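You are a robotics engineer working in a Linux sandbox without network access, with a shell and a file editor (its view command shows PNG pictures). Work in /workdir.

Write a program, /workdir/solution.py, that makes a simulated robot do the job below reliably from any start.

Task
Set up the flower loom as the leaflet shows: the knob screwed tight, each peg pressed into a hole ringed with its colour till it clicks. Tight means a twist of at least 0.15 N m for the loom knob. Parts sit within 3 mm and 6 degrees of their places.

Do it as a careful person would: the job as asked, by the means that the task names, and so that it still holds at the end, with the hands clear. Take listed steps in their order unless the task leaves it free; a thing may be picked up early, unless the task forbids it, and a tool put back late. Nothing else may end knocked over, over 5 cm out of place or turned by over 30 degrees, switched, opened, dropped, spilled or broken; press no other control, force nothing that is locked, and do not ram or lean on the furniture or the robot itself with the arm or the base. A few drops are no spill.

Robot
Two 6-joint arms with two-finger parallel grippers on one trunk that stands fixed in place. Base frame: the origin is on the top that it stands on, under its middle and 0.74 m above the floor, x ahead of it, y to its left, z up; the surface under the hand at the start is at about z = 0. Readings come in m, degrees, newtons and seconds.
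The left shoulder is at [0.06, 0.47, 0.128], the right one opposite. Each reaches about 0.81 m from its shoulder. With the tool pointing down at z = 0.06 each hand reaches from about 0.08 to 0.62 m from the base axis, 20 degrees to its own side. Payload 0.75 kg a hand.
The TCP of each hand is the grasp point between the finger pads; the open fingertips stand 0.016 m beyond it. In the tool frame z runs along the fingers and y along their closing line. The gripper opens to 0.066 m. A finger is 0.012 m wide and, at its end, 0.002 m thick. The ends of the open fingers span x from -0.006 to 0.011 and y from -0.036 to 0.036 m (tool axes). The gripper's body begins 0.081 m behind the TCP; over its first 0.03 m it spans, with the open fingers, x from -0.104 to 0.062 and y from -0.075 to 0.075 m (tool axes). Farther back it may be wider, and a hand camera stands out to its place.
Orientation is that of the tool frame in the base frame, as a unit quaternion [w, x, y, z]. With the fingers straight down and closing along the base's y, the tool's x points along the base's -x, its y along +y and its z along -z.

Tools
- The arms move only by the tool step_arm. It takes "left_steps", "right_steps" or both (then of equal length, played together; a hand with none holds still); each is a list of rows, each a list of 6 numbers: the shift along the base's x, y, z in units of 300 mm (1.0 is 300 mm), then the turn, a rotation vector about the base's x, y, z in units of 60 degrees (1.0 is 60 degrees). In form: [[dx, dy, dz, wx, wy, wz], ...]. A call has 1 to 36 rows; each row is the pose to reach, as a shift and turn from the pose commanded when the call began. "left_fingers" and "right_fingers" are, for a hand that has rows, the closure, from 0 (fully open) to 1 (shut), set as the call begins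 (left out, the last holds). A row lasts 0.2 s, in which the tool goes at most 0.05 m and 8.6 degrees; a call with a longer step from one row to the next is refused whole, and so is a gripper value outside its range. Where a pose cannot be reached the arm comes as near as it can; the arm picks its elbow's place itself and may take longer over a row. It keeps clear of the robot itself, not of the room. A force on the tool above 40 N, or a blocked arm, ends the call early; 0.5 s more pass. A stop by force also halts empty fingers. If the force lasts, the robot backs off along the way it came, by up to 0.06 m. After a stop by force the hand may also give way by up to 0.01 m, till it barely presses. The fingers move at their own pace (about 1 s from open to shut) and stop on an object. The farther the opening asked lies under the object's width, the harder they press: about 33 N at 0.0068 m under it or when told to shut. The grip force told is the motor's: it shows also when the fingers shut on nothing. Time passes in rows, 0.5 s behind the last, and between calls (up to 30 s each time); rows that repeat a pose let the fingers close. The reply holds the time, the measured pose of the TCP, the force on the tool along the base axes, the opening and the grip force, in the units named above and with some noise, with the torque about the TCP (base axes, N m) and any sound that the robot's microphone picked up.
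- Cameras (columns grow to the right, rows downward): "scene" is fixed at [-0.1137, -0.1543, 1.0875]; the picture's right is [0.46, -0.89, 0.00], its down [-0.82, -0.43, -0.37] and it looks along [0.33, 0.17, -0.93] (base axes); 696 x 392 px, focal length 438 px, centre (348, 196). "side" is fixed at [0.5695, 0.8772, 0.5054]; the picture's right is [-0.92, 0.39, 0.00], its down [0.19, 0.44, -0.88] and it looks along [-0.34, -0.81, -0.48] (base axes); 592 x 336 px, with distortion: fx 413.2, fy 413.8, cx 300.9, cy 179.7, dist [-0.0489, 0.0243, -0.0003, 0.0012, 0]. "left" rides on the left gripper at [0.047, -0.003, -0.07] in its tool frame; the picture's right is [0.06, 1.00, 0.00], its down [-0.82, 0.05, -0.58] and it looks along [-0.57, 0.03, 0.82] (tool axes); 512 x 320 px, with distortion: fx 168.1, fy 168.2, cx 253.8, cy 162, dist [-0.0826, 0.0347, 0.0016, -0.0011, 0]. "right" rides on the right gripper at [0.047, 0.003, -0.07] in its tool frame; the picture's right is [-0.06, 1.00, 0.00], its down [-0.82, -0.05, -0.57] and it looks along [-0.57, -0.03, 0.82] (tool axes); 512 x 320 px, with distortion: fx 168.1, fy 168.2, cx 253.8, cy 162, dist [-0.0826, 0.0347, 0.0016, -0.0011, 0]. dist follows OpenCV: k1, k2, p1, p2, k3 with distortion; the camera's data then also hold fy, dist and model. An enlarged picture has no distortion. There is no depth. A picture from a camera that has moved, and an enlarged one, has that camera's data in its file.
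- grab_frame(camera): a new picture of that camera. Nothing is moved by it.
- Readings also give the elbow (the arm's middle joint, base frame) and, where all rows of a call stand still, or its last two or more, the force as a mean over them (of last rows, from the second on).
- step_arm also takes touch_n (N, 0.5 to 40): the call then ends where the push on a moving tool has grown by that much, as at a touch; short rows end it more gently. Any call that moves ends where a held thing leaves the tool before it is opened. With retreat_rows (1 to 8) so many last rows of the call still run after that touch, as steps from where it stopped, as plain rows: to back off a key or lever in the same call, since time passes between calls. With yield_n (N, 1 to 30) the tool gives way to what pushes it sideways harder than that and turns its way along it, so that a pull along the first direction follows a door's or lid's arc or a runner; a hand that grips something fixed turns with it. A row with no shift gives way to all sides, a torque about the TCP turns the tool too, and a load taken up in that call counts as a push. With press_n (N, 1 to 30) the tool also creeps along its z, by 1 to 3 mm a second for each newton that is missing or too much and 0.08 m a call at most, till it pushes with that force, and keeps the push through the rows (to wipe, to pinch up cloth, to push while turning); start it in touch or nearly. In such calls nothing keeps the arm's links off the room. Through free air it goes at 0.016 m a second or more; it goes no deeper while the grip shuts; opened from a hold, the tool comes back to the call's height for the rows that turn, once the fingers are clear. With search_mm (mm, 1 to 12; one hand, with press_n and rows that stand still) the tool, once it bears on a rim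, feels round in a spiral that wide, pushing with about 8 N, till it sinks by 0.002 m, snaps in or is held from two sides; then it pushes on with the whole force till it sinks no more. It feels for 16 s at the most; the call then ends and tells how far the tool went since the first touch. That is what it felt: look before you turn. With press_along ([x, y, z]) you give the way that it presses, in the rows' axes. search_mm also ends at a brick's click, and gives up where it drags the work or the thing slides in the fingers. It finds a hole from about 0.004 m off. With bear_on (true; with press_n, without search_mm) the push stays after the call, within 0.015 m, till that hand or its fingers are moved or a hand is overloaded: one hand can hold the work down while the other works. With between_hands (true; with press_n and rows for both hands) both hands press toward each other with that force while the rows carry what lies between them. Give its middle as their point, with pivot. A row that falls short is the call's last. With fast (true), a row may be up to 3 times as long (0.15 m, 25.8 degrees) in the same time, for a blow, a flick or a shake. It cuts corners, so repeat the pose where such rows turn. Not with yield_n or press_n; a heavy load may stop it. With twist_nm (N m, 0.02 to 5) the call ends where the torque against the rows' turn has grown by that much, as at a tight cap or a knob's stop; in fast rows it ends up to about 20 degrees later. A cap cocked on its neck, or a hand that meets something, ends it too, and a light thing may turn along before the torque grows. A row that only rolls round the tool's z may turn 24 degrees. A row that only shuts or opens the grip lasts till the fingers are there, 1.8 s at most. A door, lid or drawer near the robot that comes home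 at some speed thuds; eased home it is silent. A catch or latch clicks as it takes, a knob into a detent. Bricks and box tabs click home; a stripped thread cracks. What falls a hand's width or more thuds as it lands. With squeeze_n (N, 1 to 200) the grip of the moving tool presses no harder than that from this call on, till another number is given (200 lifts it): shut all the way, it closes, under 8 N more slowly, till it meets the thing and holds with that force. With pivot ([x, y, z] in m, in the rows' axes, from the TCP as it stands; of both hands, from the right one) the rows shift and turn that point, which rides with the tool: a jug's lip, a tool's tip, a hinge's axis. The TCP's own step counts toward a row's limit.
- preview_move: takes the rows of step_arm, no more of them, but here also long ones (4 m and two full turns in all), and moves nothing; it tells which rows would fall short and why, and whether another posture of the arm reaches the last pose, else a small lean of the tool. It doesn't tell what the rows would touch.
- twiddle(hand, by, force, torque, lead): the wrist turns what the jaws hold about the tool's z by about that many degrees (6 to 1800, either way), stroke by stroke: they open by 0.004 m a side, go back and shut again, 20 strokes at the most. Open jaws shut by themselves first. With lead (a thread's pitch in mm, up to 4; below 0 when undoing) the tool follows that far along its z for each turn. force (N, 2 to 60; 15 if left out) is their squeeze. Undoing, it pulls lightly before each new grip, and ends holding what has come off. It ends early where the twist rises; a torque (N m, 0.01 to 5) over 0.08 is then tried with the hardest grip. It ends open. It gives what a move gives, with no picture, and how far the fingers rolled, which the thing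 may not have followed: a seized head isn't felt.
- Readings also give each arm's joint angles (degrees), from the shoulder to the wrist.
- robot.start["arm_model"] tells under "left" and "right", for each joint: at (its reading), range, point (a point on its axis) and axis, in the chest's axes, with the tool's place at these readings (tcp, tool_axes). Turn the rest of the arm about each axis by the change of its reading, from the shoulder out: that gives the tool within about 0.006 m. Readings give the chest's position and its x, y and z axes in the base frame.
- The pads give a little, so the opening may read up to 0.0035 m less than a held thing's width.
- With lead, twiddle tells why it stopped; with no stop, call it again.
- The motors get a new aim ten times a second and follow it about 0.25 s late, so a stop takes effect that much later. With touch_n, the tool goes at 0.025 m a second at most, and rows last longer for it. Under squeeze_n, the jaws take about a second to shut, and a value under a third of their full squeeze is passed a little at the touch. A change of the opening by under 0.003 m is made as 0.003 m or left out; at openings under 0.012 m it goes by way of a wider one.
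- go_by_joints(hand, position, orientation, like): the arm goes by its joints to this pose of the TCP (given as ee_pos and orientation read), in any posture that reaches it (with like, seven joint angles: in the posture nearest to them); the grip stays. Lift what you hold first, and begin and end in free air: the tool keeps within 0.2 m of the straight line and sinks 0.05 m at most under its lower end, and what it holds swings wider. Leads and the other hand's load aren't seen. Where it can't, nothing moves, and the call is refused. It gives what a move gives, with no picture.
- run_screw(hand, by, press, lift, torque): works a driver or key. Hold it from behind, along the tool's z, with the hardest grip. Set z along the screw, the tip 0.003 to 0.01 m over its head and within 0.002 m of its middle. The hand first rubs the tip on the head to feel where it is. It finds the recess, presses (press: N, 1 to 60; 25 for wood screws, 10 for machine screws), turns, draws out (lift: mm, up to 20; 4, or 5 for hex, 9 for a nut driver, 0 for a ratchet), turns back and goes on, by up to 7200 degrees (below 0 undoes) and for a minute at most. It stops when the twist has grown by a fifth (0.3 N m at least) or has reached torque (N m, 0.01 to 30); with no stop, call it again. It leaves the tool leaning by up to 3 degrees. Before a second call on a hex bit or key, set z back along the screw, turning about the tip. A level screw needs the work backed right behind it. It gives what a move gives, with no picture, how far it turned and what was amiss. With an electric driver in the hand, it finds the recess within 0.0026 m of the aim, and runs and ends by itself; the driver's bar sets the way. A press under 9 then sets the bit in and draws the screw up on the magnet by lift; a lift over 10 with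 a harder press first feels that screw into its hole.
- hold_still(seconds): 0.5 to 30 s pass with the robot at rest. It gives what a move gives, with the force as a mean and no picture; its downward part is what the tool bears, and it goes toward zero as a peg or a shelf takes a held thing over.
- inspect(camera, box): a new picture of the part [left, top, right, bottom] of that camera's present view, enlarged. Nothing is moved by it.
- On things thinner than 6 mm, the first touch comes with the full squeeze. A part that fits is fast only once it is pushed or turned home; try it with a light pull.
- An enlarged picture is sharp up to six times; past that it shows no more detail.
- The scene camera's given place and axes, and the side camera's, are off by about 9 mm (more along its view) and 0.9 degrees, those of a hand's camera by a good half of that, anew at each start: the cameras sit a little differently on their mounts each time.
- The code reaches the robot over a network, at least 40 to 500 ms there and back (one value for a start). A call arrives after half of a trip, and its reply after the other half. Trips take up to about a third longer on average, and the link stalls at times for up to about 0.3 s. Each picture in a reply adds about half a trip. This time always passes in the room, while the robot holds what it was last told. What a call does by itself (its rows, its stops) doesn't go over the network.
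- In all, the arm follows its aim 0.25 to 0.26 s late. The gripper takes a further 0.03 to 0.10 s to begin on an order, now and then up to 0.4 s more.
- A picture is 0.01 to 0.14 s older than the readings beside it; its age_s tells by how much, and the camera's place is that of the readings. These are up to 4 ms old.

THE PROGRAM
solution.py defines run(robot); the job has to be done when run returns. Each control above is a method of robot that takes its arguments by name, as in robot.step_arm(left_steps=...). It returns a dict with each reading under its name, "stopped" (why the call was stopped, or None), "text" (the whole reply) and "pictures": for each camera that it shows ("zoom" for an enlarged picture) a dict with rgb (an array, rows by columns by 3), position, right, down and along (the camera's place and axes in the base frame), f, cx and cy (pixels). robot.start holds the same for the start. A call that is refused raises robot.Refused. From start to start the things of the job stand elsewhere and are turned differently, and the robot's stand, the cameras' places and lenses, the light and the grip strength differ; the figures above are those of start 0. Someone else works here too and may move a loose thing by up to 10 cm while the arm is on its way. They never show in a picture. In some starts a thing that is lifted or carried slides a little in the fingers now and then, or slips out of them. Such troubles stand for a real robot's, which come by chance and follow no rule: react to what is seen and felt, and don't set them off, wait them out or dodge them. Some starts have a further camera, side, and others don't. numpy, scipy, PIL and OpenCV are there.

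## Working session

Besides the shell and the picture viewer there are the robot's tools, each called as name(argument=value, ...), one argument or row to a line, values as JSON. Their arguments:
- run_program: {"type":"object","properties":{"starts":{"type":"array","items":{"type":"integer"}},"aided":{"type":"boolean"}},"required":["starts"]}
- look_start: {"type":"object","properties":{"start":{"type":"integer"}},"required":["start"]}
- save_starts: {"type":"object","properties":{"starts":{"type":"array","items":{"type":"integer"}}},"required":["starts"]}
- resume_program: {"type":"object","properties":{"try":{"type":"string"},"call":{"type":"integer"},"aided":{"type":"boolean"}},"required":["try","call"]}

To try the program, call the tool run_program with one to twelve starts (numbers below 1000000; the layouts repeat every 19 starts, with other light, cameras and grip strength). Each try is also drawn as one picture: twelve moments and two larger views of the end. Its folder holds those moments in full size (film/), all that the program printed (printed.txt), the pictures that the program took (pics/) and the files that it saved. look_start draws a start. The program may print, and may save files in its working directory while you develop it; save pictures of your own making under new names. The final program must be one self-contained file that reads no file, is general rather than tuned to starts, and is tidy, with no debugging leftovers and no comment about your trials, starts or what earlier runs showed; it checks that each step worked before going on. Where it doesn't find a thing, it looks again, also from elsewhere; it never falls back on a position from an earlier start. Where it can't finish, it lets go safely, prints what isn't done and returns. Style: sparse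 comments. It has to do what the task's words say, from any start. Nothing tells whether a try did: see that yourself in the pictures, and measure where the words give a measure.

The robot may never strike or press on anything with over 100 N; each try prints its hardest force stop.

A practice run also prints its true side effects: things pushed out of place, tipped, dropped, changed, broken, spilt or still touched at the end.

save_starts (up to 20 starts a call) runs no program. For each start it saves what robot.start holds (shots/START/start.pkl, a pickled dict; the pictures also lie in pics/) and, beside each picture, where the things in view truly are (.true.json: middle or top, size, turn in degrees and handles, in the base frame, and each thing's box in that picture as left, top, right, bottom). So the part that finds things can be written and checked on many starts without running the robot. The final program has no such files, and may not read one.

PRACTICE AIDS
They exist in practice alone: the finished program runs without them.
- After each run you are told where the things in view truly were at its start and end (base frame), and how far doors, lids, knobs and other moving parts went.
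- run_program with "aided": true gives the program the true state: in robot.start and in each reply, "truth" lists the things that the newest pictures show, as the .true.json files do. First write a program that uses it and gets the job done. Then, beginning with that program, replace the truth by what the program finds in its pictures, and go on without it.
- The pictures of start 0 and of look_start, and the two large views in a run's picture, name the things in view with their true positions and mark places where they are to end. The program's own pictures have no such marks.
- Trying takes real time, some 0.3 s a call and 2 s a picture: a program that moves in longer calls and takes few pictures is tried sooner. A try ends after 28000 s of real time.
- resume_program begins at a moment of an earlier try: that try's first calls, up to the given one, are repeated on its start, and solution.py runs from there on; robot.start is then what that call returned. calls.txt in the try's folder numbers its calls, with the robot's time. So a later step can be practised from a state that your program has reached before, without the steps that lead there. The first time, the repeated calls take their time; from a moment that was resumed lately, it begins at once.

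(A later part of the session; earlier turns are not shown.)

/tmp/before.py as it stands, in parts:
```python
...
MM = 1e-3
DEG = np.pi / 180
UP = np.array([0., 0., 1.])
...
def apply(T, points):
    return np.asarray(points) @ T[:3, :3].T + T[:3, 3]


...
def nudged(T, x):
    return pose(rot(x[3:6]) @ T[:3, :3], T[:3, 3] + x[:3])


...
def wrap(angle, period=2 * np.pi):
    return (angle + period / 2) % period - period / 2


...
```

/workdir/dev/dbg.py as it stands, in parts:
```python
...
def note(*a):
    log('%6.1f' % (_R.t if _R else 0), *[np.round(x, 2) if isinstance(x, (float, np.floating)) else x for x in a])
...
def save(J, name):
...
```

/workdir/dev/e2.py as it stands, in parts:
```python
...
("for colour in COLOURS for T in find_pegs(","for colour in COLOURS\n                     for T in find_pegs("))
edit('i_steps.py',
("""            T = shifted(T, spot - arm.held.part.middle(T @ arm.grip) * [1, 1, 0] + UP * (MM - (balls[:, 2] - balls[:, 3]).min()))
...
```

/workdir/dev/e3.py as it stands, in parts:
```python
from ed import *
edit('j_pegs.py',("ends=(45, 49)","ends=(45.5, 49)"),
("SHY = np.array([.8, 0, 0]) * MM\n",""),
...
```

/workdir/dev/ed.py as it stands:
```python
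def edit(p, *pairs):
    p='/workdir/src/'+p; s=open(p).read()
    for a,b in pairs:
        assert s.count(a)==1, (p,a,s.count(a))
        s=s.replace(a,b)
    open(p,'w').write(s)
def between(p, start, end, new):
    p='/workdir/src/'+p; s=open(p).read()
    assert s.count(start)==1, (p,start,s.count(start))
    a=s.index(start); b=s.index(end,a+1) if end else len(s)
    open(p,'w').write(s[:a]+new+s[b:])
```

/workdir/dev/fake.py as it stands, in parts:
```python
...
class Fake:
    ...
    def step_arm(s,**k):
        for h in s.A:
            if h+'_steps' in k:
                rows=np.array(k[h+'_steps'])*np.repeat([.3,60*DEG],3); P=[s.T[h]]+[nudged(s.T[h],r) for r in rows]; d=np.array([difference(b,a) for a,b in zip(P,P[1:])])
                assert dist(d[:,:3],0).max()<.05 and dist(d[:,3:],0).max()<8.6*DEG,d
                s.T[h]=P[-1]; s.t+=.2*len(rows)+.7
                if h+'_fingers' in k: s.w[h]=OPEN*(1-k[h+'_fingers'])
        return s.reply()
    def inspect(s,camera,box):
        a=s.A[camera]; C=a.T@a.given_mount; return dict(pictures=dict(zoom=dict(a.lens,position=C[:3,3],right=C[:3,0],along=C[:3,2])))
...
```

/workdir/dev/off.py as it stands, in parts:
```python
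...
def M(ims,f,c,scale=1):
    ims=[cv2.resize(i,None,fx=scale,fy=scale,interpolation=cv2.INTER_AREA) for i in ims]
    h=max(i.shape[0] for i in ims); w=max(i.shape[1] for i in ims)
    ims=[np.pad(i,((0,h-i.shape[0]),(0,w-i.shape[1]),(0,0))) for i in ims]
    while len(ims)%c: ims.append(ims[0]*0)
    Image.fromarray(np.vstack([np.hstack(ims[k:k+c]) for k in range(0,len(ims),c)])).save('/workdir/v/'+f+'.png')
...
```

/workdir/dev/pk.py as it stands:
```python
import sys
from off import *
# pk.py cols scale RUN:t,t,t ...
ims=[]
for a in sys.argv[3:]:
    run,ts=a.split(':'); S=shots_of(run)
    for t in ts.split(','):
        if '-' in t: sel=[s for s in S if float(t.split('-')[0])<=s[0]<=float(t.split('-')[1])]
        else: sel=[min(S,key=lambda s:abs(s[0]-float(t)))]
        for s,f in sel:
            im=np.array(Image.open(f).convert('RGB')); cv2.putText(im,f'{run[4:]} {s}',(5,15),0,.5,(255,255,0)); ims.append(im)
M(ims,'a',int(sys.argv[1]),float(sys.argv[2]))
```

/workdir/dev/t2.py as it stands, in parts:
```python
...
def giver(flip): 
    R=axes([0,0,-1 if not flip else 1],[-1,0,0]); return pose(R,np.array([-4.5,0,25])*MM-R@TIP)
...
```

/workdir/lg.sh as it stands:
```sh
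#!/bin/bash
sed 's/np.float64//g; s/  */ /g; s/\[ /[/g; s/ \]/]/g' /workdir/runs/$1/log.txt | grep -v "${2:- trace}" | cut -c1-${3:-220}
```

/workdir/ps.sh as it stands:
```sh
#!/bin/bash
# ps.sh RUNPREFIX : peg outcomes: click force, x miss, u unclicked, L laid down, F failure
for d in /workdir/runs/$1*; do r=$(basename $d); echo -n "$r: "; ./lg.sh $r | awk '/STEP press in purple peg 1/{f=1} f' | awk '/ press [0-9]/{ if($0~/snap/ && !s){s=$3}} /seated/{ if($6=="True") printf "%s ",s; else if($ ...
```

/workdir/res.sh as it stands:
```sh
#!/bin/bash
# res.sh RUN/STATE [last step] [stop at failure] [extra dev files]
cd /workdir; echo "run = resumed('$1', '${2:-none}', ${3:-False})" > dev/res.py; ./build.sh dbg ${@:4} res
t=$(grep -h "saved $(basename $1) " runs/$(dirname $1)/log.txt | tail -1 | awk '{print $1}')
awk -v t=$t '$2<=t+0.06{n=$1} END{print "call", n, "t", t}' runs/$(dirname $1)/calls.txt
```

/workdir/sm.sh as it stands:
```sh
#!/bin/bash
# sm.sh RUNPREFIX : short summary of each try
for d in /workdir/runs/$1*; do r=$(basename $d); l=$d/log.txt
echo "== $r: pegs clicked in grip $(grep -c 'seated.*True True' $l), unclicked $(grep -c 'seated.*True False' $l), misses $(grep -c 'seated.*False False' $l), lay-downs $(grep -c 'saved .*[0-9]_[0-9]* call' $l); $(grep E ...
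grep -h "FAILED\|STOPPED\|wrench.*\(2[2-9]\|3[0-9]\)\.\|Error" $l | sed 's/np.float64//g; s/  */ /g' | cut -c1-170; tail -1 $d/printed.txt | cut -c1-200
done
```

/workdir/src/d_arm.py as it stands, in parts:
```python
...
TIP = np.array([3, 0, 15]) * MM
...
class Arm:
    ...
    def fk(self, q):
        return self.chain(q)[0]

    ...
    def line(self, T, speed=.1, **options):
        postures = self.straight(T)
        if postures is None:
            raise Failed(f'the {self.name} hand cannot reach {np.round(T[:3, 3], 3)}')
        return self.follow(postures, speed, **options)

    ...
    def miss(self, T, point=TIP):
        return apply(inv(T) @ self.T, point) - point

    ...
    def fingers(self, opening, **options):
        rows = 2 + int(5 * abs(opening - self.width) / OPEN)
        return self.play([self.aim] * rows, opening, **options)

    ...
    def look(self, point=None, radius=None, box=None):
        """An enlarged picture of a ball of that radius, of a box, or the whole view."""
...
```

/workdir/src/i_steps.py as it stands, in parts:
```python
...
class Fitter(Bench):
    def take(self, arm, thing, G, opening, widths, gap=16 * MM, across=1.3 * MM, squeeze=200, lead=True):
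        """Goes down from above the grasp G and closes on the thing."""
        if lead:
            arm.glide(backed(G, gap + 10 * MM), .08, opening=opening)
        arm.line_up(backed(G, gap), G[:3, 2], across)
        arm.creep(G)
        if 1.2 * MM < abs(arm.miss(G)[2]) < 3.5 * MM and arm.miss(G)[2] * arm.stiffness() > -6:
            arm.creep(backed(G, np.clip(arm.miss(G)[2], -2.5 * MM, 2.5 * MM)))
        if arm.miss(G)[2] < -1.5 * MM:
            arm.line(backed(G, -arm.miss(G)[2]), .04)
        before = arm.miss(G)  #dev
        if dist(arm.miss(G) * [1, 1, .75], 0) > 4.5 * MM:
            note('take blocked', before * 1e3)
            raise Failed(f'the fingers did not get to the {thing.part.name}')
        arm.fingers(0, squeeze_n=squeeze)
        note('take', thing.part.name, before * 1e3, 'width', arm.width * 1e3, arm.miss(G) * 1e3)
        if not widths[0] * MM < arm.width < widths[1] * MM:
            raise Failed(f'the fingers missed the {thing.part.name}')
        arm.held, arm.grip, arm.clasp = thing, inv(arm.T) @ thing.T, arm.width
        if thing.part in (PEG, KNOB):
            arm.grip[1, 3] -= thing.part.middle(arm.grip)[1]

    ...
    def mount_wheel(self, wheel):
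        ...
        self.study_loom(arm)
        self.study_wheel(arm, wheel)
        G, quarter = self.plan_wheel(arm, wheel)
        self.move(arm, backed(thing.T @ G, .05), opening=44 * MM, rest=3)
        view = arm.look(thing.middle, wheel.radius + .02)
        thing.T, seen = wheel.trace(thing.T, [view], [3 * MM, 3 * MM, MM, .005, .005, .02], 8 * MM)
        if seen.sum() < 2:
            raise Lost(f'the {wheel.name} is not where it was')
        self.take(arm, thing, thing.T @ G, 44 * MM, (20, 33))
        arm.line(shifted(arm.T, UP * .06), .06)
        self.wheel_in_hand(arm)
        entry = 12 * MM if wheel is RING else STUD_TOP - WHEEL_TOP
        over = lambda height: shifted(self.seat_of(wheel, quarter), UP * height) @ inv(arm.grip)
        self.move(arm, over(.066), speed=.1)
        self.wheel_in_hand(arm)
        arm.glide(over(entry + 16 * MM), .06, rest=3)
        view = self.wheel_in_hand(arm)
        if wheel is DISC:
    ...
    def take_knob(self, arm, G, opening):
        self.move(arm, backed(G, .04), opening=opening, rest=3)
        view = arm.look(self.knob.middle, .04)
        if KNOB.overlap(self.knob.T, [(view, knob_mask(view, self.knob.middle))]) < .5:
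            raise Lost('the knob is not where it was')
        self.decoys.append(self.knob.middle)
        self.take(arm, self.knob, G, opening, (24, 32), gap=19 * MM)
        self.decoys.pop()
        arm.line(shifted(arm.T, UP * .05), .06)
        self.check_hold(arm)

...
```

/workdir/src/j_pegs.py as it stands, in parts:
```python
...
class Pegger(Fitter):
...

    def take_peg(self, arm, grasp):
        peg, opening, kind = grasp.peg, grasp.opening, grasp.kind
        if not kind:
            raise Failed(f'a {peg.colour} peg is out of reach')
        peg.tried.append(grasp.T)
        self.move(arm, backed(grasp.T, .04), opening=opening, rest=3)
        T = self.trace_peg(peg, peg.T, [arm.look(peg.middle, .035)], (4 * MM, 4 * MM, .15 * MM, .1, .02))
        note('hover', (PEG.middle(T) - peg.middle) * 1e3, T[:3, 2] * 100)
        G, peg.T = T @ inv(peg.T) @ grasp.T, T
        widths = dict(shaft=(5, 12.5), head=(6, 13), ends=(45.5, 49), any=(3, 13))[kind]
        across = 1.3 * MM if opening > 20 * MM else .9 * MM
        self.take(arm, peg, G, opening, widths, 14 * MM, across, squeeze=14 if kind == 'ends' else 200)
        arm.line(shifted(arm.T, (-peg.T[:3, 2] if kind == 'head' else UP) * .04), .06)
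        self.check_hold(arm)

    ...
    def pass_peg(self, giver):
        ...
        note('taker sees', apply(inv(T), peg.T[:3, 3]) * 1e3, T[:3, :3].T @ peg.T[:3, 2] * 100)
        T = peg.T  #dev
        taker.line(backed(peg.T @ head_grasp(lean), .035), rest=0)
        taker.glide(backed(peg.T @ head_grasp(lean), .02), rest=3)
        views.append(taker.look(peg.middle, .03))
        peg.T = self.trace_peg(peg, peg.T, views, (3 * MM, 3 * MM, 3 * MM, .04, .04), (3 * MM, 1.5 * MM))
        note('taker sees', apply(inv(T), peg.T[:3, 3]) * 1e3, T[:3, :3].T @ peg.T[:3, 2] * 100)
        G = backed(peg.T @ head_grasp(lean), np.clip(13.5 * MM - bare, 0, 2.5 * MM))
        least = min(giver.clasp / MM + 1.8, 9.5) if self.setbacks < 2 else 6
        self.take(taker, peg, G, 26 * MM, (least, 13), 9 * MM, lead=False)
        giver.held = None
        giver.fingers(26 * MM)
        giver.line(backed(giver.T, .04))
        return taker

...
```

run_program(
  starts=[75,77,67,70,74,76],
)

```text
start 75: the program ran to its end; ended at 1931 s after 969 calls; force stops 0; side effects: none; picture: runs/056_start75/film.png
truly, at the start (base frame, m): loom base middle [0.344, -0.053, 0.035], turned 12.0 degrees; loom ring middle [0.493, 0.261, 0.013], turned 12.0 degrees; loom disc middle [0.436, -0.315, 0.021], turned -116.0 degrees; loom knob middle [0.44, -0.44, 0.016], turned -88.0 degrees; loom peg middle [0.092, -0.262, 0.006], turned -145.0 degrees; loom peg middle [0.317, 0.274, 0.012], turned -7.0 degrees; loom peg middle [0.124, 0.272, 0.006], turned 105.0 degrees; loom peg middle [0.326, -0.343, 0.012], turned 50.0 degrees; loom peg middle [0.342, 0.216, 0.012], turned 56.0 degrees; loom peg middle [0.305, -0.27, 0.011], turned 168.0 degrees; loom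 peg middle [0.525, -0.425, 0.01], turned -132.0 degrees; loom peg middle [0.357, 0.125, 0.012], turned 90.0 degrees; loom peg middle [0.124, 0.11, 0.006], turned -167.0 degrees; loom peg middle [0.338, -0.287, 0.012], turned -10.0 degrees; loom peg middle [0.296, 0.151, 0.032], turned -89.0 degrees; loom peg middle [0.177, -0.342, 0.006], turned -109.0 degrees
truly, at the end (base frame, m): loom base middle [0.342, -0.055, 0.035], turned 11.0 degrees; loom ring middle [0.342, -0.055, 0.035], turned 11.0 degrees; loom disc middle [0.342, -0.055, 0.043], turned -79.0 degrees; loom knob middle [0.342, -0.055, 0.068], turned -95.0 degrees; loom peg middle [0.415, -0.041, 0.055], turned -37.0 degrees; loom peg middle [0.3, -0.118, 0.055], turned 44.0 degrees; loom peg middle [0.356, -0.129, 0.055], turned 40.0 degrees; loom peg middle [0.28, -0.013, 0.055], turned -54.0 degrees; loom peg middle [0.268, -0.07, 0.055], turned 12.0 degrees; loom peg middle [0.384, 0.007, 0.055], turned -41.0 degrees; loom peg middle [0.327, 0.018, 0.055], turned 113.0 degrees; loom peg middle [0.404, -0.097, 0.055], turned 40.0 degrees; loom peg middle [0.306, -0.079, 0.055], turned 63.0 degrees; loom peg middle [0.35, -0.013, 0.055], turned -52.0 degrees; loom peg middle [0.318, -0.019, 0.055], turned 34.0 degrees; loom peg middle [0.384, -0.063, 0.055], turned -67.0 degrees
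The loom is set up.

start 77: the program ran to its end; ended at 2782 s after 1281 calls; force stops 0; side effects: none; picture: runs/056_start77/film.png
truly, at the start (base frame, m): loom base middle [0.293, -0.001, 0.035], turned 27.0 degrees; loom ring middle [0.413, 0.32, 0.013], turned -90.0 degrees; loom disc middle [0.421, -0.233, 0.021], turned -147.0 degrees; loom knob middle [0.24, -0.405, 0.013], turned -12.0 degrees; loom peg middle [0.147, -0.26, 0.006], turned 47.0 degrees; loom peg middle [0.285, 0.207, 0.01], turned -76.0 degrees; loom peg middle [0.202, 0.239, 0.006], turned 165.0 degrees; loom peg middle [0.491, -0.355, 0.012], turned 61.0 degrees; loom peg middle [0.24, 0.392, 0.032], turned -90.0 degrees; loom peg middle [0.255, -0.194, 0.012], turned 86.0 degrees; loom peg middle [0.5, -0.398, 0.01], turned -84.0 degrees; loom peg middle [0.297, 0.433, 0.009], turned 135.0 degrees; loom peg middle [0.087, 0.202, 0.006], turned -17.0 degrees; loom peg middle [0.325, -0.176, 0.008], turned 100.0 degrees; loom peg middle [0.258, 0.35, 0.03], turned 91.0 degrees; loom peg middle [0.199, -0.29, 0.006], turned 76.0 degrees
truly, at the end (base frame, m): loom base middle [0.292, -0.003, 0.035], turned 26.0 degrees; loom ring middle [0.291, -0.003, 0.035], turned -154.0 degrees; loom disc middle [0.292, -0.003, 0.043], turned -153.0 degrees; loom knob middle [0.292, -0.003, 0.068], turned 62.0 degrees; loom peg middle [0.258, 0.064, 0.055], turned -53.0 degrees; loom peg middle [0.267, -0.074, 0.055], turned 117.0 degrees; loom peg middle [0.224, -0.036, 0.055], turned -9.0 degrees; loom peg middle [0.22, 0.021, 0.055], turned -61.0 degrees; loom peg middle [0.325, -0.07, 0.055], turned -67.0 degrees; loom peg middle [0.315, 0.068, 0.055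], turned -92.0 degrees; loom peg middle [0.358, 0.03, 0.055], turned -44.0 degrees; loom peg middle [0.31, 0.447, 0.006], turned 63.0 degrees; loom peg middle [0.264, -0.036, 0.055], turned 98.0 degrees; loom peg middle [0.288, 0.04, 0.055], turned -53.0 degrees; loom peg middle [0.259, 0.025, 0.055], turned -156.0 degrees; loom peg middle [0.249, -0.006, 0.055], turned -15.0 degrees
Could not press in red peg 1 this time: the fingers missed the peg.
Could not clear the left hand this time: the left arm was stopped: stopped in row 20 (left hand): the arm was blocked (hand on something outside); the commanded pose is now the measured one.
Could not press in red peg 1 this time: the left arm was stopped: stopped in row 5 (left hand): the arm was blocked (hand on something outside); the commanded pose is now the measured one.
Could not press in red peg 4 this time: no loose red peg was found.
Could not press in teal peg 4 this time: the fingers did not get to the peg.
Could not press in yellow peg 4 this time: no loose yellow peg was found.
Could not press in yellow peg 4 this time: no loose yellow peg was found.
Could not press in yellow peg 4 this time: no loose yellow peg was found.

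start 67: the program ran to its end; ended at 1886 s after 986 calls; force stops 0; side effects: none; picture: runs/056_start67/film.png
truly, at the start (base frame, m): loom base middle [0.351, -0.011, 0.035], turned -28.0 degrees; loom ring middle [0.498, 0.354, 0.013], turned -147.0 degrees; loom disc middle [0.403, -0.249, 0.021], turned 97.0 degrees; loom knob middle [0.455, -0.387, 0.016], turned 9.0 degrees; loom peg middle [0.184, -0.254, 0.006], turned 124.0 degrees; loom peg middle [0.316, 0.216, 0.012], turned -68.0 degrees; loom peg middle [0.095, 0.219, 0.006], turned 35.0 degrees; loom peg middle [0.341, 0.361, 0.012], turned -37.0 degrees; loom peg middle [0.346, -0.373, 0.012], turned -75.0 degrees; loom peg middle [0.49, -0.342, 0.012], turned 167.0 degrees; loom peg middle [0.357, 0.326, 0.012], turned -9.0 degrees; loom peg middle [0.144, 0.23, 0.006], turned 93.0 degrees; loom peg middle [0.308, -0.31, 0.012], turned 156.0 degrees; loom peg middle [0.215, 0.38, 0.006], turned -108.0 degrees; loom peg middle [0.063, -0.243, 0.006], turned 31.0 degrees; loom peg middle [0.308, -0.235, 0.011], turned 47.0 degrees
truly, at the end (base frame, m): loom base middle [0.351, -0.008, 0.035], turned -28.0 degrees; loom ring middle [0.351, -0.008, 0.035], turned 152.0 degrees; loom disc middle [0.351, -0.008, 0.043], turned 152.0 degrees; loom knob middle [0.351, -0.008, 0.068], turned 49.0 degrees; loom peg middle [0.417, -0.043, 0.055], turned -55.0 degrees; loom peg middle [0.279, -0.03, 0.055], turned 56.0 degrees; loom peg middle [0.285, 0.027, 0.055], turned 64.0 degrees; loom peg middle [0.422, 0.014, 0.055], turned -157.0 degrees; loom peg middle [0.315, -0.074, 0.055], turned 47.0 degrees; loom peg middle [0.329, 0.064, 0.055], turned -68.0 degrees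; loom peg middle [0.386, 0.058, 0.055], turned -38.0 degrees; loom peg middle [0.372, -0.08, 0.055], turned -166.0 degrees; loom peg middle [0.347, -0.051, 0.055], turned 64.0 degrees; loom peg middle [0.324, 0.025, 0.055], turned -83.0 degrees; loom peg middle [0.308, -0.004, 0.055], turned 28.0 degrees; loom peg middle [0.384, 0.019, 0.055], turned -47.0 degrees
Could not press in yellow peg 2 this time: a yellow peg is not where it should be.
The loom is set up.

start 70: the program ran to its end; ended at 1786 s after 957 calls; force stops 0; side effects: none; picture: runs/056_start70/film.png
truly, at the start (base frame, m): loom base middle [0.337, 0.032, 0.035], turned -73.0 degrees; loom ring middle [0.418, 0.324, 0.013], turned -90.0 degrees; loom disc middle [0.404, -0.179, 0.021], turned 108.0 degrees; loom knob middle [0.437, -0.294, 0.016], turned -18.0 degrees; loom peg middle [0.06, -0.185, 0.006], turned 37.0 degrees; loom peg middle [0.429, 0.44, 0.008], turned 23.0 degrees; loom peg middle [0.185, 0.308, 0.006], turned 24.0 degrees; loom peg middle [0.321, -0.382, 0.011], turned -136.0 degrees; loom peg middle [0.299, 0.206, 0.008], turned -138.0 degrees; loom peg middle [0.33, -0.34, 0.012], turned -72.0 degrees; loom peg middle [0.352, -0.387, 0.01], turned -13.0 degrees; loom peg middle [0.311, 0.373, 0.012], turned -7.0 degrees; loom peg middle [0.117, 0.24, 0.006], turned 174.0 degrees; loom peg middle [0.323, -0.288, 0.012], turned 145.0 degrees; loom peg middle [0.202, 0.365, 0.006], turned 99.0 degrees; loom peg middle [0.123, -0.181, 0.006], turned 49.0 degrees
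truly, at the end (base frame, m): loom base middle [0.335, 0.034, 0.035], turned -73.0 degrees; loom ring middle [0.335, 0.034, 0.035], turned -164.0 degrees; loom disc middle [0.335, 0.034, 0.043], turned 106.0 degrees; loom knob middle [0.335, 0.034, 0.068], turned 7.0 degrees; loom peg middle [0.263, 0.012, 0.055], turned -54.0 degrees; loom peg middle [0.401, -0.002, 0.055], turned 42.0 degrees; loom peg middle [0.407, 0.055, 0.055], turned 57.0 degrees; loom peg middle [0.371, 0.1, 0.055], turned -40.0 degrees; loom peg middle [0.356, -0.038, 0.055], turned 42.0 degrees; loom peg middle [0.269, 0.069, 0.055], turned -76.0 degrees; loom peg middle [0.314, 0.106, 0.055], turned -85.0 degrees; loom peg middle [0.299, -0.032, 0.055], turned 50.0 degrees; loom peg middle [0.362, 0.0, 0.055], turned 58.0 degrees; loom peg middle [0.34, 0.076, 0.055], turned -43.0 degrees; loom peg middle [0.302, 0.007, 0.055], turned -151.0 degrees; loom peg middle [0.292, 0.038, 0.055], turned -61.0 degrees
Could not press in purple peg 1 this time: the fingers missed the peg.
The loom is set up.

start 74: the program ran to its end; ended at 1890 s after 1007 calls; force stops 0; side effects: none; picture: runs/056_start74/film.png
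truly, at the start (base frame, m): loom base middle [0.269, 0.017, 0.035], turned 54.0 degrees; loom ring middle [0.43, 0.318, 0.013], turned -92.0 degrees; loom disc middle [0.438, -0.226, 0.021], turned -179.0 degrees; loom knob middle [0.31, -0.258, 0.016], turned 86.0 degrees; loom peg middle [0.204, -0.25, 0.006], turned -1.0 degrees; loom peg middle [0.282, 0.212, 0.01], turned -62.0 degrees; loom peg middle [0.204, 0.344, 0.006], turned -179.0 degrees; loom peg middle [0.371, -0.335, 0.012], turned 67.0 degrees; loom peg middle [0.218, 0.432, 0.006], turned 119.0 degrees; loom peg middle [0.311, -0.388, 0.012], turned 83.0 degrees; loom peg middle [0.341, -0.199, 0.012], turned 111.0 degrees; loom peg middle [0.266, 0.278, 0.012], turned 2.0 degrees; loom peg middle [0.209, 0.238, 0.006], turned 164.0 degrees; loom peg middle [0.203, -0.347, 0.006], turned -164.0 degrees; loom peg middle [0.25, 0.425, 0.012], turned 77.0 degrees; loom peg middle [0.175, -0.191, 0.006], turned -168.0 degrees
truly, at the end (base frame, m): loom base middle [0.26, 0.034, 0.035], turned 52.0 degrees; loom ring middle [0.26, 0.034, 0.035], turned -128.0 degrees; loom disc middle [0.26, 0.034, 0.043], turned -128.0 degrees; loom knob middle [0.26, 0.034, 0.068], turned 148.0 degrees; loom peg middle [0.306, 0.093, 0.055], turned 115.0 degrees; loom peg middle [0.269, -0.041, 0.055], turned -80.0 degrees; loom peg middle [0.213, -0.025, 0.055], turned 172.0 degrees; loom peg middle [0.185, 0.025, 0.055], turned -83.0 degrees; loom peg middle [0.319, -0.013, 0.055], turned 51.0 degrees; loom peg middle [0.251, 0.108, 0.055], turned -69.0 degrees; loom peg middle [0.201, 0.08, 0.055], turned -80.0 degrees; loom peg middle [0.334, 0.043, 0.055], turned -17.0 degrees; loom peg middle [0.301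, 0.022, 0.055], turned 97.0 degrees; loom peg middle [0.297, 0.055, 0.055], turned -27.0 degrees; loom peg middle [0.248, -0.007, 0.056], turned 13.0 degrees; loom peg middle [0.239, 0.071, 0.055], turned -69.0 degrees
Could not press in red peg 3 this time: the fingers missed the peg.
The loom is set up.

start 76: the program ran to its end; ended at 2025 s after 1044 calls; force stops 0; side effects: none; picture: runs/056_start76/film.png
truly, at the start (base frame, m): loom base middle [0.306, 0.009, 0.035], turned -107.0 degrees; loom ring middle [0.418, 0.292, 0.013], turned 171.0 degrees; loom disc middle [0.4, -0.213, 0.021], turned -15.0 degrees; loom knob middle [0.462, -0.316, 0.016], turned 44.0 degrees; loom peg middle [0.174, -0.169, 0.006], turned 8.0 degrees; loom peg middle [0.428, 0.431, 0.01], turned -56.0 degrees; loom peg middle [0.13, 0.282, 0.006], turned -138.0 degrees; loom peg middle [0.377, -0.304, 0.012], turned -106.0 degrees; loom peg middle [0.375, 0.434, 0.009], turned 58.0 degrees; loom peg middle [0.261, -0.24, 0.012], turned -6.0 degrees; loom peg middle [0.347, -0.419, 0.006], turned 77.0 degrees; loom peg middle [0.242, 0.208, 0.006], turned -2.0 degrees; loom peg middle [0.139, 0.202, 0.006], turned 10.0 degrees; loom peg middle [0.31, -0.303, 0.012], turned -13.0 degrees; loom peg middle [0.305, 0.246, 0.012], turned -180.0 degrees; loom peg middle [0.091, -0.227, 0.006], turned 129.0 degrees
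truly, at the end (base frame, m): loom base middle [0.31, 0.007, 0.035], turned -108.0 degrees; loom ring middle [0.31, 0.008, 0.035], turned 162.0 degrees; loom disc middle [0.31, 0.007, 0.043], turned -18.0 degrees; loom knob middle [0.31, 0.007, 0.068], turned 75.0 degrees; loom peg middle [0.238, 0.031, 0.055], turned -40.0 degrees; loom peg middle [0.243, -0.027, 0.055], turned -130.0 degrees; loom peg middle [0.381, -0.016, 0.055], turned 68.0 degrees; loom peg middle [0.376, 0.042, 0.055], turned -44.0 degrees; loom peg middle [0.287, -0.064, 0.055], turned 42.0 degrees; loom peg middle [0.276, 0.074, 0.055], turned -96.0 degrees; loom peg middle [0.333, 0.079, 0.055], turned 134.0 degrees; loom peg middle [0.344, -0.059, 0.055], turned 25.0 degrees; loom peg middle [0.267, 0.004, 0.055], turned 69.0 degrees; loom peg middle [0.338, 0.04, 0.055], turned 179.0 degrees; loom peg middle [0.313, -0.035, 0.055], turned 24.0 degrees; loom peg middle [0.278, 0.036, 0.055], turned -56.0 degrees
Could not press in red peg 2 this time: a red peg is not where it should be.
Could not press in red peg 3 this time: the fingers did not get to the peg.
Could not press in red peg 4 this time: the fingers did not get to the peg.
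The loom is set up.
```

```bash
cd /workdir; ./ps.sh 056; ./sm.sh 056_start77; ./lg.sh 056_start77 | awk '/STEP press in red peg 1/{f=1} f' | grep -v " at \| trace\|press [0-9]" | head -50 | cut -c1-230
```

```text
056_start67: L7 7 7 7 4 7 7 10 7 7 7 13 L4 F7 7 LL7 
056_start70: F7 7 7 4 4 10 4 4 4 4 4 7 4 4 L4 4 
056_start74: 4 xu (P)4 7 7 7 F7 L7 4 7 7 7 4 7 L7 4 
056_start75: 13 7 7 7 7 10 7 7 4 10 4 L7 7 4 L7 10 
056_start76: L7 7 7 4 L4 F7 F7 FL7 7 7 7 7 L4 x7 4 7 
056_start77: 4 7 2 4 FFF7 4 LL7 FL4 4 7 x7 F7 7 4 4 FFF
== 056_start77: pegs clicked in grip 15, unclicked 0, misses 1, lay-downs 3; 2781.2 END cpu 193.47 MB 522
 656.0 wrench [25.9 25.5 19.9 28.2 33.3 18.5 20.1] 
1012.9 FAILED Failed('the fingers missed the peg')
1024.5 STOPPED step_arm stopped in row 20 (left hand): the arm was blocked (hand on something outside); the commanded pose is now the measured one
1024.5 FAILED Stopped('the left arm was stopped: stopped in row 20 (left hand): the arm was blocked (hand on something outside); the commanded pose is now the measured on
1032.6 STOPPED step_arm stopped in row 5 (left hand): the arm was blocked (hand on something outside); the commanded pose is now the measured one
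1032.6 FAILED Stopped('the left arm was stopped: stopped in row 5 (left hand): the arm was blocked (hand on something outside); the commanded pose is now the measured one
1346.2 FAILED Lost('no loose red peg was found')
1995.9 FAILED Failed('the fingers did not get to the peg')
2363.8 FAILED Lost('no loose yellow peg was found')
2571.5 FAILED Lost('no loose yellow peg was found')
2781.2 FAILED Lost('no loose yellow peg was found')
Could not press in yellow peg 4 this time: no loose yellow peg was found.
 975.5 STEP press in red peg 1
 983.6 pegs red [260.4 315.8 12.5] [20.4 -97.9 -1.2] before 1
 983.6 plan red ends 58.0 -3.76 [2. 1.2 14.5 1.8 40.] tool z [-0.2 1.1 -100.]
 998.8 hover [-0.9 0.1 -0.] [19.8 -98. -1.1]
1012.9 take peg [0.8 0.3 0.6] width 42.3 [-0.1 0.9 0.6]
1012.9 FAILED Failed('the fingers missed the peg')
1024.5 STOPPED step_arm stopped in row 20 (left hand): the arm was blocked (hand on something outside); the commanded pose is now the measured one
1024.5 FAILED Stopped('the left arm was stopped: stopped in row 20 (left hand): the arm was blocked (hand on something outside); the commanded pose is now the measured one')
1029.5 STEP press in red peg 1
1032.6 STOPPED step_arm stopped in row 5 (left hand): the arm was blocked (hand on something outside); the commanded pose is now the measured one
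1032.6 FAILED Stopped('the left arm was stopped: stopped in row 5 (left hand): the arm was blocked (hand on something outside); the commanded pose is now the measured one')
1040.0 STEP press in red peg 1
1047.3 pegs red [319.3 -176.5 10.] [63. 75.1 -20.] before 1
1047.3 plan red shaft 18.0 3.24 [4.6 29.4 33.9 0.2 40.] tool z [3.4 -28.3 -95.8]
1051.7 hover [0.2 -0.1 -0.1] [63.5 73.9 -22.8]
1061.6 take peg [-0.3 0.1 -0.9] width 7.8 [-0.7 0.8 -0.3]
1069.6 peg in hand right [24.2 0.1 10.8] [-100. -0.3 -0.3] -> [24. 0.4 12.3] [-100. -0.3 -2.5] across 0.52
1074.6 taker sees [3.4 2.4 2.7] [-2.4 0.7 100.]
1078.9 taker sees [-1. -0.4 1.2] [1. 0.3 100.]
1085.2 take peg [0.9 -0.3 0.] width 10.7 [-1. 0. 0.2]
1089.1 peg in hand left [4. 0. 7.3] [26.2 -0. 96.5] -> [3.3 0.2 7.7] [26.6 0.2 96.4] across 0.42
1093.1 follow [-0.4 -0.5 0.3 0.1 -0. 0.1]
1096.0 follow [0. -0.2 -0. 0.1 -0. -0.]
1096.0 peg in hand left [3.5 0.2 7.3] [26.6 0.2 96.4] -> [3.7 0.1 7.1] [26.1 0.4 96.5] across 0.08
1110.6 feel [1.3 0.2 8.1] [0.3 0.3 5.] 
1121.8 seated disc 3 True True
1124.7 released [-0. 0. -0.1] heard: snap
1126.8 saved red1 call 487
1126.8 STEP press in red peg 2
1136.8 pegs red [192.7 -289.5 6.1] [25.5 96.7 1.1] teal [141.4 -259.2 7.2] [68.7 72.6 -0.2] before 2
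1136.8 plan red shaft 24.0 4.0 [7.6 5.9 28.5 1.6 40.] tool z [0.3 1.1 -100.]
1141.9 hover [0.4 0.1 -0.] [25.7 96.6 -0.7]
1154.0 take peg [-0.1 -0.2 -0.7] width 8.1 [-0.5 4.9 -0.5]
1162.9 peg in hand right [24.1 0.3 11.] [-100. -1.6 -0.4] -> [24.6 0.2 10.7] [-100. 0.5 0.7] across 0.5
1166.3 taker sees [2. 4.7 1.8] [-3.6 0.9 99.9]
1170.7 taker sees [1.4 0.4 -2.] [-1.7 -0.1 100.]
1180.5 take peg [0.2 -0.3 -0.5] width 10.8 [-1. 0.6 -0.]
1184.3 peg in hand left [4. 0. 7.5] [25.9 -0.2 96.6] -> [3.8 0.1 7.9] [25.3 0.4 96.8] across 0.05
1187.8 follow [-0. 0. -0.2 -0.1 -0. 0.]
1190.7 follow [0.1 -0.1 0.2 0. 0. 0.]
1190.7 peg in hand left [3.9 0.1 7.6] [25.3 0.4 96.8] -> [2.3 0.1 10.5] [27.9 0.6 96.] across 0.13
1198.8 feel [-0.4 -0.6 9.4] [0.5 -0.4 3.9] 
1207.5 seated disc 5 True True
1210.5 released [0.9 0.3 0.2] heard: snap
1212.6 saved red2 call 529
1212.6 STEP press in red peg 3
1220.6 pegs teal [331. 287.1 11.2] [-95.5 20.7 21.5] before 1
1229.9 pegs teal [332. 286.9 11.6] [-91.7 23.2 32.6] yellow [296.5 168.9 8.6] [96.7 25.1 -4.6] before 5
1229.9 saved red3_1229 call 537
1229.9 STEP press in red peg 3
```

View /workdir/runs/056_start77/film.png

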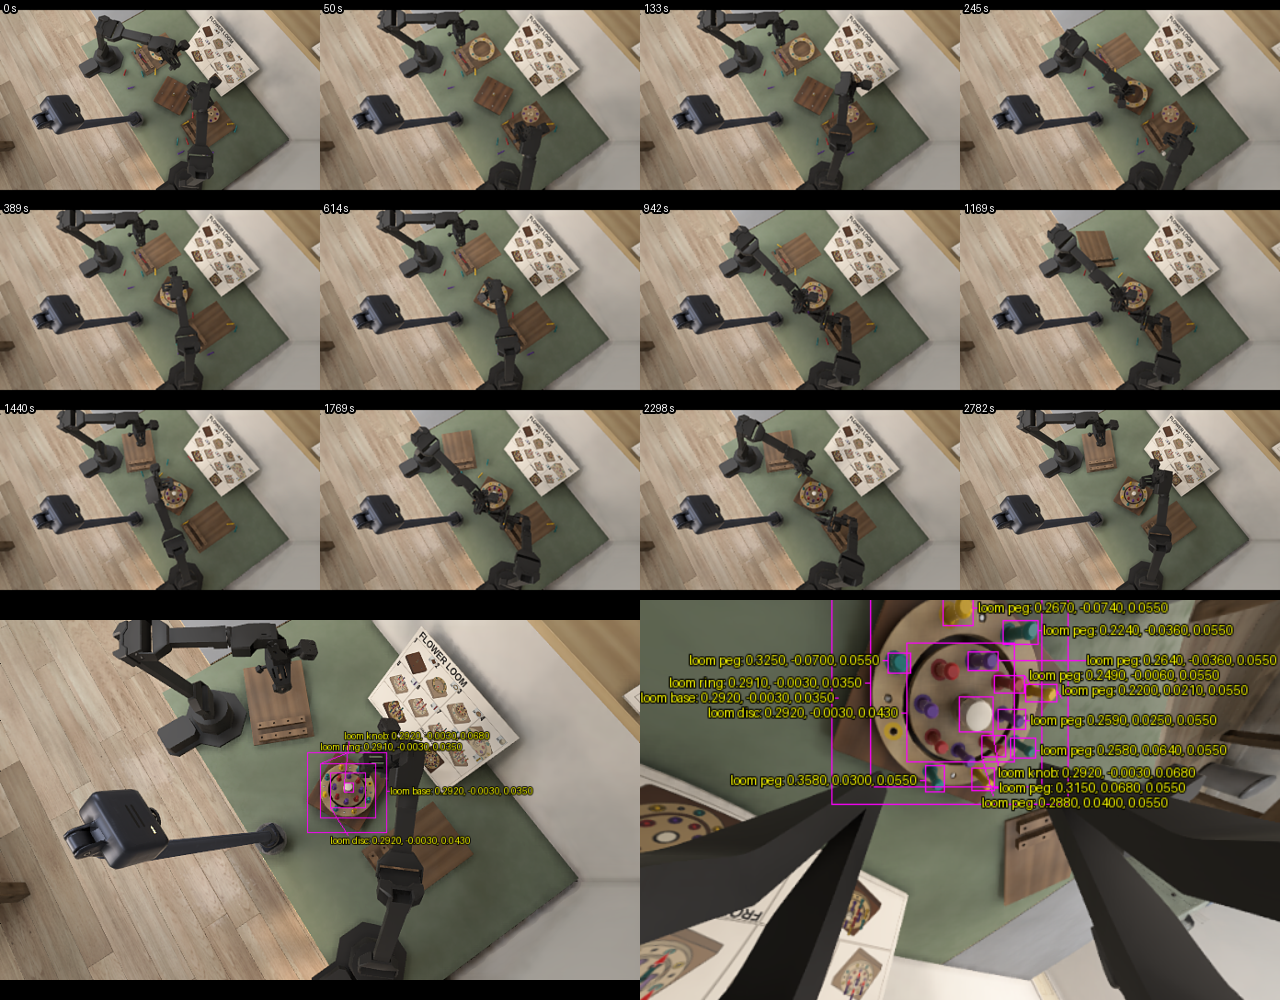

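```bash
cd /workdir; python3 dev/pk.py 2 1.2 056_start77:978-1000 053_start39:1210.4; awk '$2>996 && $2<1042' runs/056_start77/calls.txt | cut -c1-260
```

```text
428 998.8 s step_arm
429 999.2 s inspect
430 1001.5 s step_arm
431 1003.4 s step_arm
432 1005.9 s step_arm
433 1012.9 s step_arm
434 1014.9 s step_arm
435 1017.2 s step_arm
436 1019.6 s step_arm
437 1024.5 s step_arm
438 1029.5 s step_arm
439 1030.7 s go_by_joints
440 1032.6 s step_arm
441 1034.9 s step_arm
442 1036.0 s go_by_joints
443 1040.0 s step_arm
```

View /workdir/v/a.png

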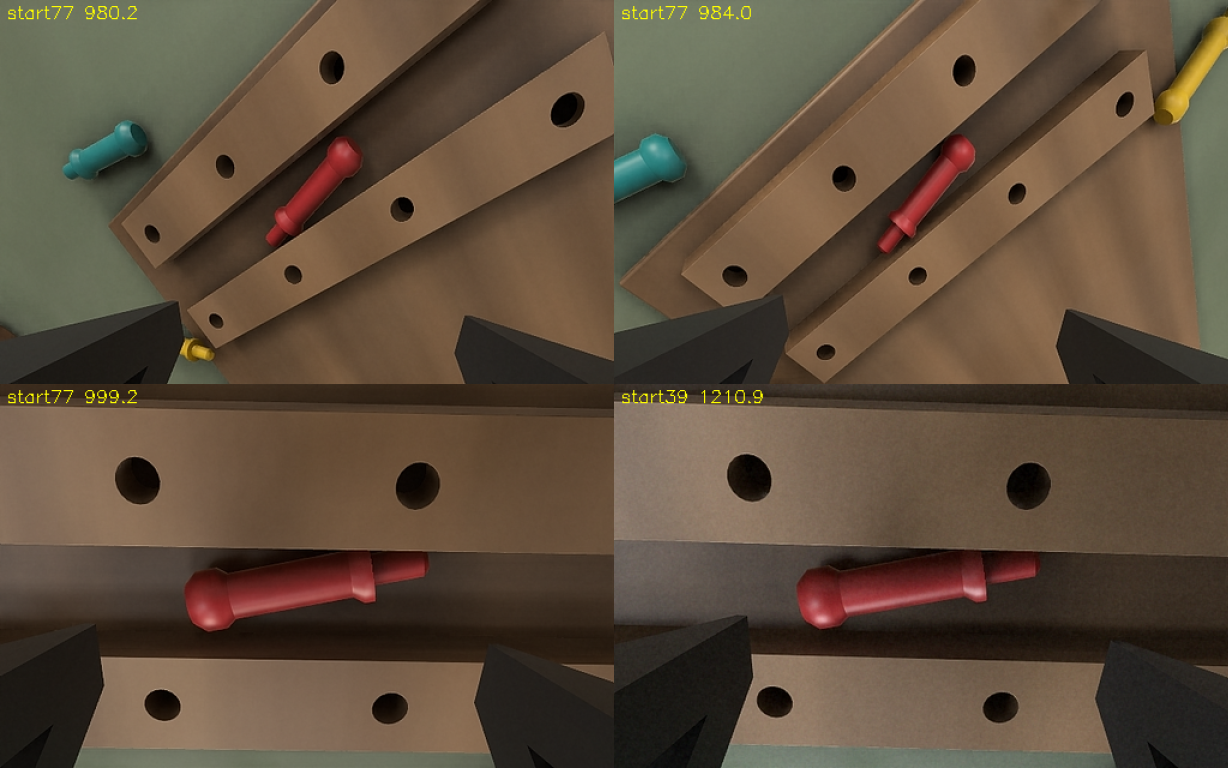

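```bash
cd /workdir; cp solution.py /tmp/sol_keep.py; cat > solution.py <<'E'
import numpy as np
from PIL import Image
def run(robot):
    k=[0]
    def shot(tag,r=None):
        p=robot.inspect(camera='left',box=[130,90,380,246])['pictures']['zoom']['rgb']
        Image.fromarray(p).save(f'x{k[0]}_{tag}.png'); k[0]+=1
        if r: print(tag,r['left_ee_pos'],r['left_gripper_width'],r['left_ft_force'],r['left_finger_force'],r['stopped'])
    still=[[0]*6]
    shot('down')
    shot('shut',robot.step_arm(left_steps=still*6,left_fingers=1.,squeeze_n=14))
    shot('open54',robot.step_arm(left_steps=still*3,left_fingers=1-54/66,squeeze_n=200))
    shot('up10',robot.step_arm(left_steps=[[0,0,.01/.3,0,0,0]]*4))
    shot('open66',robot.step_arm(left_steps=still*3,left_fingers=0.))
    shot('up30',robot.step_arm(left_steps=[[0,0,.02/.3,0,0,0]]*4))
E
./lg.sh 043_start20 | grep -A2 "plan red ends" | cut -c1-200; grep -h "plan .* ends" runs/05*/log.txt runs/04[3-9]*/log.txt | wc -l
```

```text
1025.8 plan red ends 54.0 -2.84 [3. 1.7 17.4 1.8 40.] tool z [0.3 -1.4 -100.]
1038.2 hover [-0.8 0.3 -0.1] [20.2 -97.9 2.4]
1047.8 take peg [0.4 0.3 0.1] width 46.1 [0.4 0.7 0.4]
78
```

resume_program(
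  try="056_start77",
  call=432,
)

```text
start 77: the program ran to its end; ended at 1025 s after 11 calls; force stops 0; side effects: none; picture: runs/057_start77/film.png
truly, at the start (base frame, m): loom base middle [0.293, -0.001, 0.035], turned 27.0 degrees; loom ring middle [0.413, 0.32, 0.013], turned -90.0 degrees; loom disc middle [0.421, -0.233, 0.021], turned -147.0 degrees; loom knob middle [0.24, -0.405, 0.013], turned -12.0 degrees; loom peg middle [0.147, -0.26, 0.006], turned 47.0 degrees; loom peg middle [0.285, 0.207, 0.01], turned -76.0 degrees; loom peg middle [0.202, 0.239, 0.006], turned 165.0 degrees; loom peg middle [0.491, -0.355, 0.012], turned 61.0 degrees; loom peg middle [0.24, 0.392, 0.032], turned -90.0 degrees; loom peg middle [0.255, -0.194, 0.012], turned 86.0 degrees; loom peg middle [0.5, -0.398, 0.01], turned -84.0 degrees; loom peg middle [0.297, 0.433, 0.009], turned 135.0 degrees; loom peg middle [0.087, 0.202, 0.006], turned -17.0 degrees; loom peg middle [0.325, -0.176, 0.008], turned 100.0 degrees; loom peg middle [0.258, 0.35, 0.03], turned 91.0 degrees; loom peg middle [0.199, -0.29, 0.006], turned 76.0 degrees
truly, at the end (base frame, m): loom base middle [0.292, -0.003, 0.035], turned 26.0 degrees; loom ring middle [0.292, -0.003, 0.035], turned -154.0 degrees; loom disc middle [0.292, -0.003, 0.043], turned -153.0 degrees; loom knob middle [0.292, -0.003, 0.068], turned 61.0 degrees; loom peg middle [0.147, -0.26, 0.006], turned 47.0 degrees; loom peg middle [0.283, 0.208, 0.01], turned -71.0 degrees; loom peg middle [0.202, 0.239, 0.006], turned 165.0 degrees; loom peg middle [0.491, -0.355, 0.012], turned 61.0 degrees; loom peg middle [0.238, 0.39, 0.032], turned -91.0 degrees; loom peg middle [0.255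, -0.194, 0.012], turned 86.0 degrees; loom peg middle [0.5, -0.398, 0.01], turned -84.0 degrees; loom peg middle [0.295, 0.433, 0.008], turned 144.0 degrees; loom peg middle [0.264, -0.036, 0.055], turned 98.0 degrees; loom peg middle [0.325, -0.176, 0.008], turned 99.0 degrees; loom peg middle [0.259, 0.025, 0.055], turned -156.0 degrees; loom peg middle [0.199, -0.29, 0.006], turned 76.0 degrees
shut [0.2563, 0.3138, 0.0229] 0.0423 [2.5, -1.6, 5.4] 12.4 None
open54 [0.256, 0.3149, 0.0229] 0.054 [0.4, 0.2, 3.7] 0.2 None
up10 [0.2527, 0.3177, 0.0258] 0.0543 [1.0, -2.5, -7.1] 0.0 None
open66 [0.2528, 0.3172, 0.0267] 0.066 [0.9, -0.8, -7.4] 0.1 None
up30 [0.2523, 0.3175, 0.0473] 0.066 [0.7, -1.3, -6.8] 0.2 None
```

```bash
cd /workdir; cp /tmp/sol_keep.py solution.py; ls runs/057_start77; cd dev; python3 -c "
from off import *
M([np.array(Image.open(f).convert('RGB')) for f in sorted(glob.glob('/workdir/runs/057_start77/x*.png'))],'a',3,1)"
```

```text
calls.txt
film
film.png
pics
printed.txt
solution.py
x0_down.png
x1_shut.png
x2_open54.png
x3_up10.png
x4_open66.png
x5_up30.png
```

View /workdir/v/a.png

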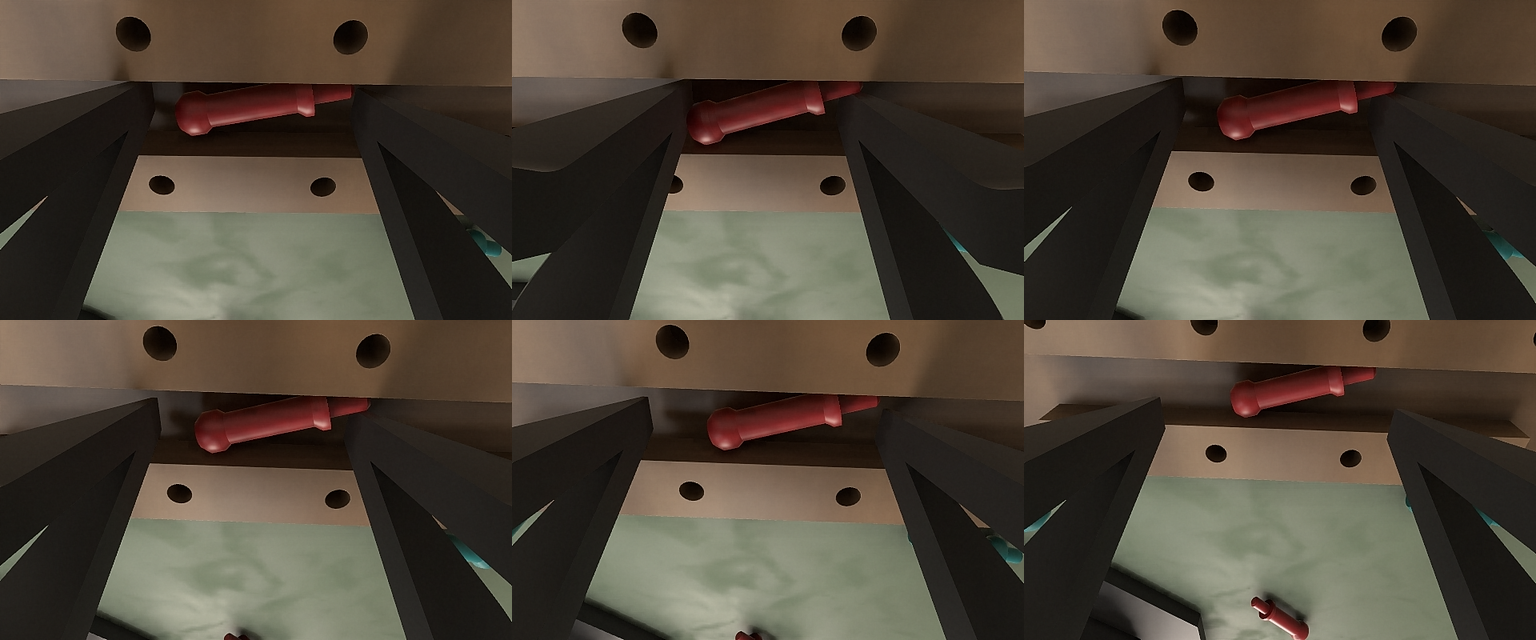

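```bash
cd /workdir/dev; cat > e4.py <<'E'
from ed import *
edit('i_steps.py',
('''    def take(self, arm, thing, G, opening, widths, gap=16 * MM, across=1.3 * MM, squeeze=200, lead=True):
        """Goes down from above the grasp G and closes on the thing."""
''','''    def reach(self, arm, thing, G, opening, gap=16 * MM, across=1.3 * MM, lead=True):
        """Goes down from above to the grasp G."""
'''),
('''        arm.fingers(0, squeeze_n=squeeze)
        note('take', thing.part.name, before * 1e3, 'width', arm.width * 1e3, arm.miss(G) * 1e3)
''','''        note('reach', before * 1e3)

    def take(self, arm, thing, widths, squeeze=200):
        arm.fingers(0, squeeze_n=squeeze)
        note('take', thing.part.name, 'width', arm.width * 1e3)
'''),
("        self.take(arm, thing, thing.T @ G, 44 * MM, (20, 33))\n","        self.reach(arm, thing, thing.T @ G, 44 * MM)\n        self.take(arm, thing, (20, 33))\n"),
("        self.take(arm, self.knob, G, opening, (24, 32), gap=19 * MM)\n","        self.reach(arm, self.knob, G, opening, gap=19 * MM)\n        self.take(arm, self.knob, (24, 32))\n"))
edit('j_pegs.py',
("""        widths = dict(shaft=(5, 12.5), head=(6, 13), ends=(45.5, 49), any=(3, 13))[kind]
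        across = 1.3 * MM if opening > 20 * MM else .9 * MM
        self.take(arm, peg, G, opening, widths, 14 * MM, across, squeeze=14 if kind == 'ends' else 200)
""","""        self.reach(arm, peg, G, opening, 14 * MM, 1.3 * MM if opening > 20 * MM else .9 * MM)
        if kind == 'ends':
            self.take_by_ends(arm, peg)
        else:
            self.take(arm, peg, (3 if kind == 'any' else 5, 13))
"""),
("""    def take_peg(self, arm, grasp):
""",'''    def take_by_ends(self, arm, peg):
        """Turns the fingers into line with the peg first, lest its pin wedge between a finger and the rack."""
        T = arm.fk(arm.goal)
        skew = wrap(np.arctan2(*peg.T[1::-1, 2]) - np.arctan2(*T[1::-1, 1]), np.pi)
        note('skew', skew / DEG)
        if abs(skew) > 3 * DEG:
            arm.line(nudged(T, np.r_[0, 0, 0, UP * np.clip(skew, -6 * DEG, 6 * DEG)]), .03)
        self.take(arm, peg, (45.5, 49), squeeze=14)

    def take_peg(self, arm, grasp):
'''),
("""        least = min(giver.clasp / MM + 1.8, 9.5) if self.setbacks < 2 else 6
        self.take(taker, peg, G, 26 * MM, (least, 13), 9 * MM, lead=False)
""","""        self.reach(taker, peg, G, 26 * MM, 9 * MM, lead=False)
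        self.take(taker, peg, (min(giver.clasp / MM + 1.8, 9.5) if self.setbacks < 2 else 6, 13))
"""))
E
python3 e4.py; cat > x_shots.py <<'E'
_take = Fitter.take
def take_shot(self, arm, thing, widths, squeeze=200):
    if squeeze == 14: arm.look(apply(arm.T, TIP), .045)
    try: return _take(self, arm, thing, widths, squeeze)
    finally:
        if squeeze == 14: arm.look(apply(arm.T, TIP), .045)
Fitter.take = take_shot
_lay = Pegger.lay_peg_down
def lay_shot(self, arm):
    arm.look(apply(arm.T, TIP), .08); _lay(self, arm); raise SystemExit
Pegger.lay_peg_down = lay_shot
E
cd ..; ./res.sh 056_start77/purple4 "press in red peg 1" True x_shots
```

```text
2487 solution.py
call 423 t 975.5
```

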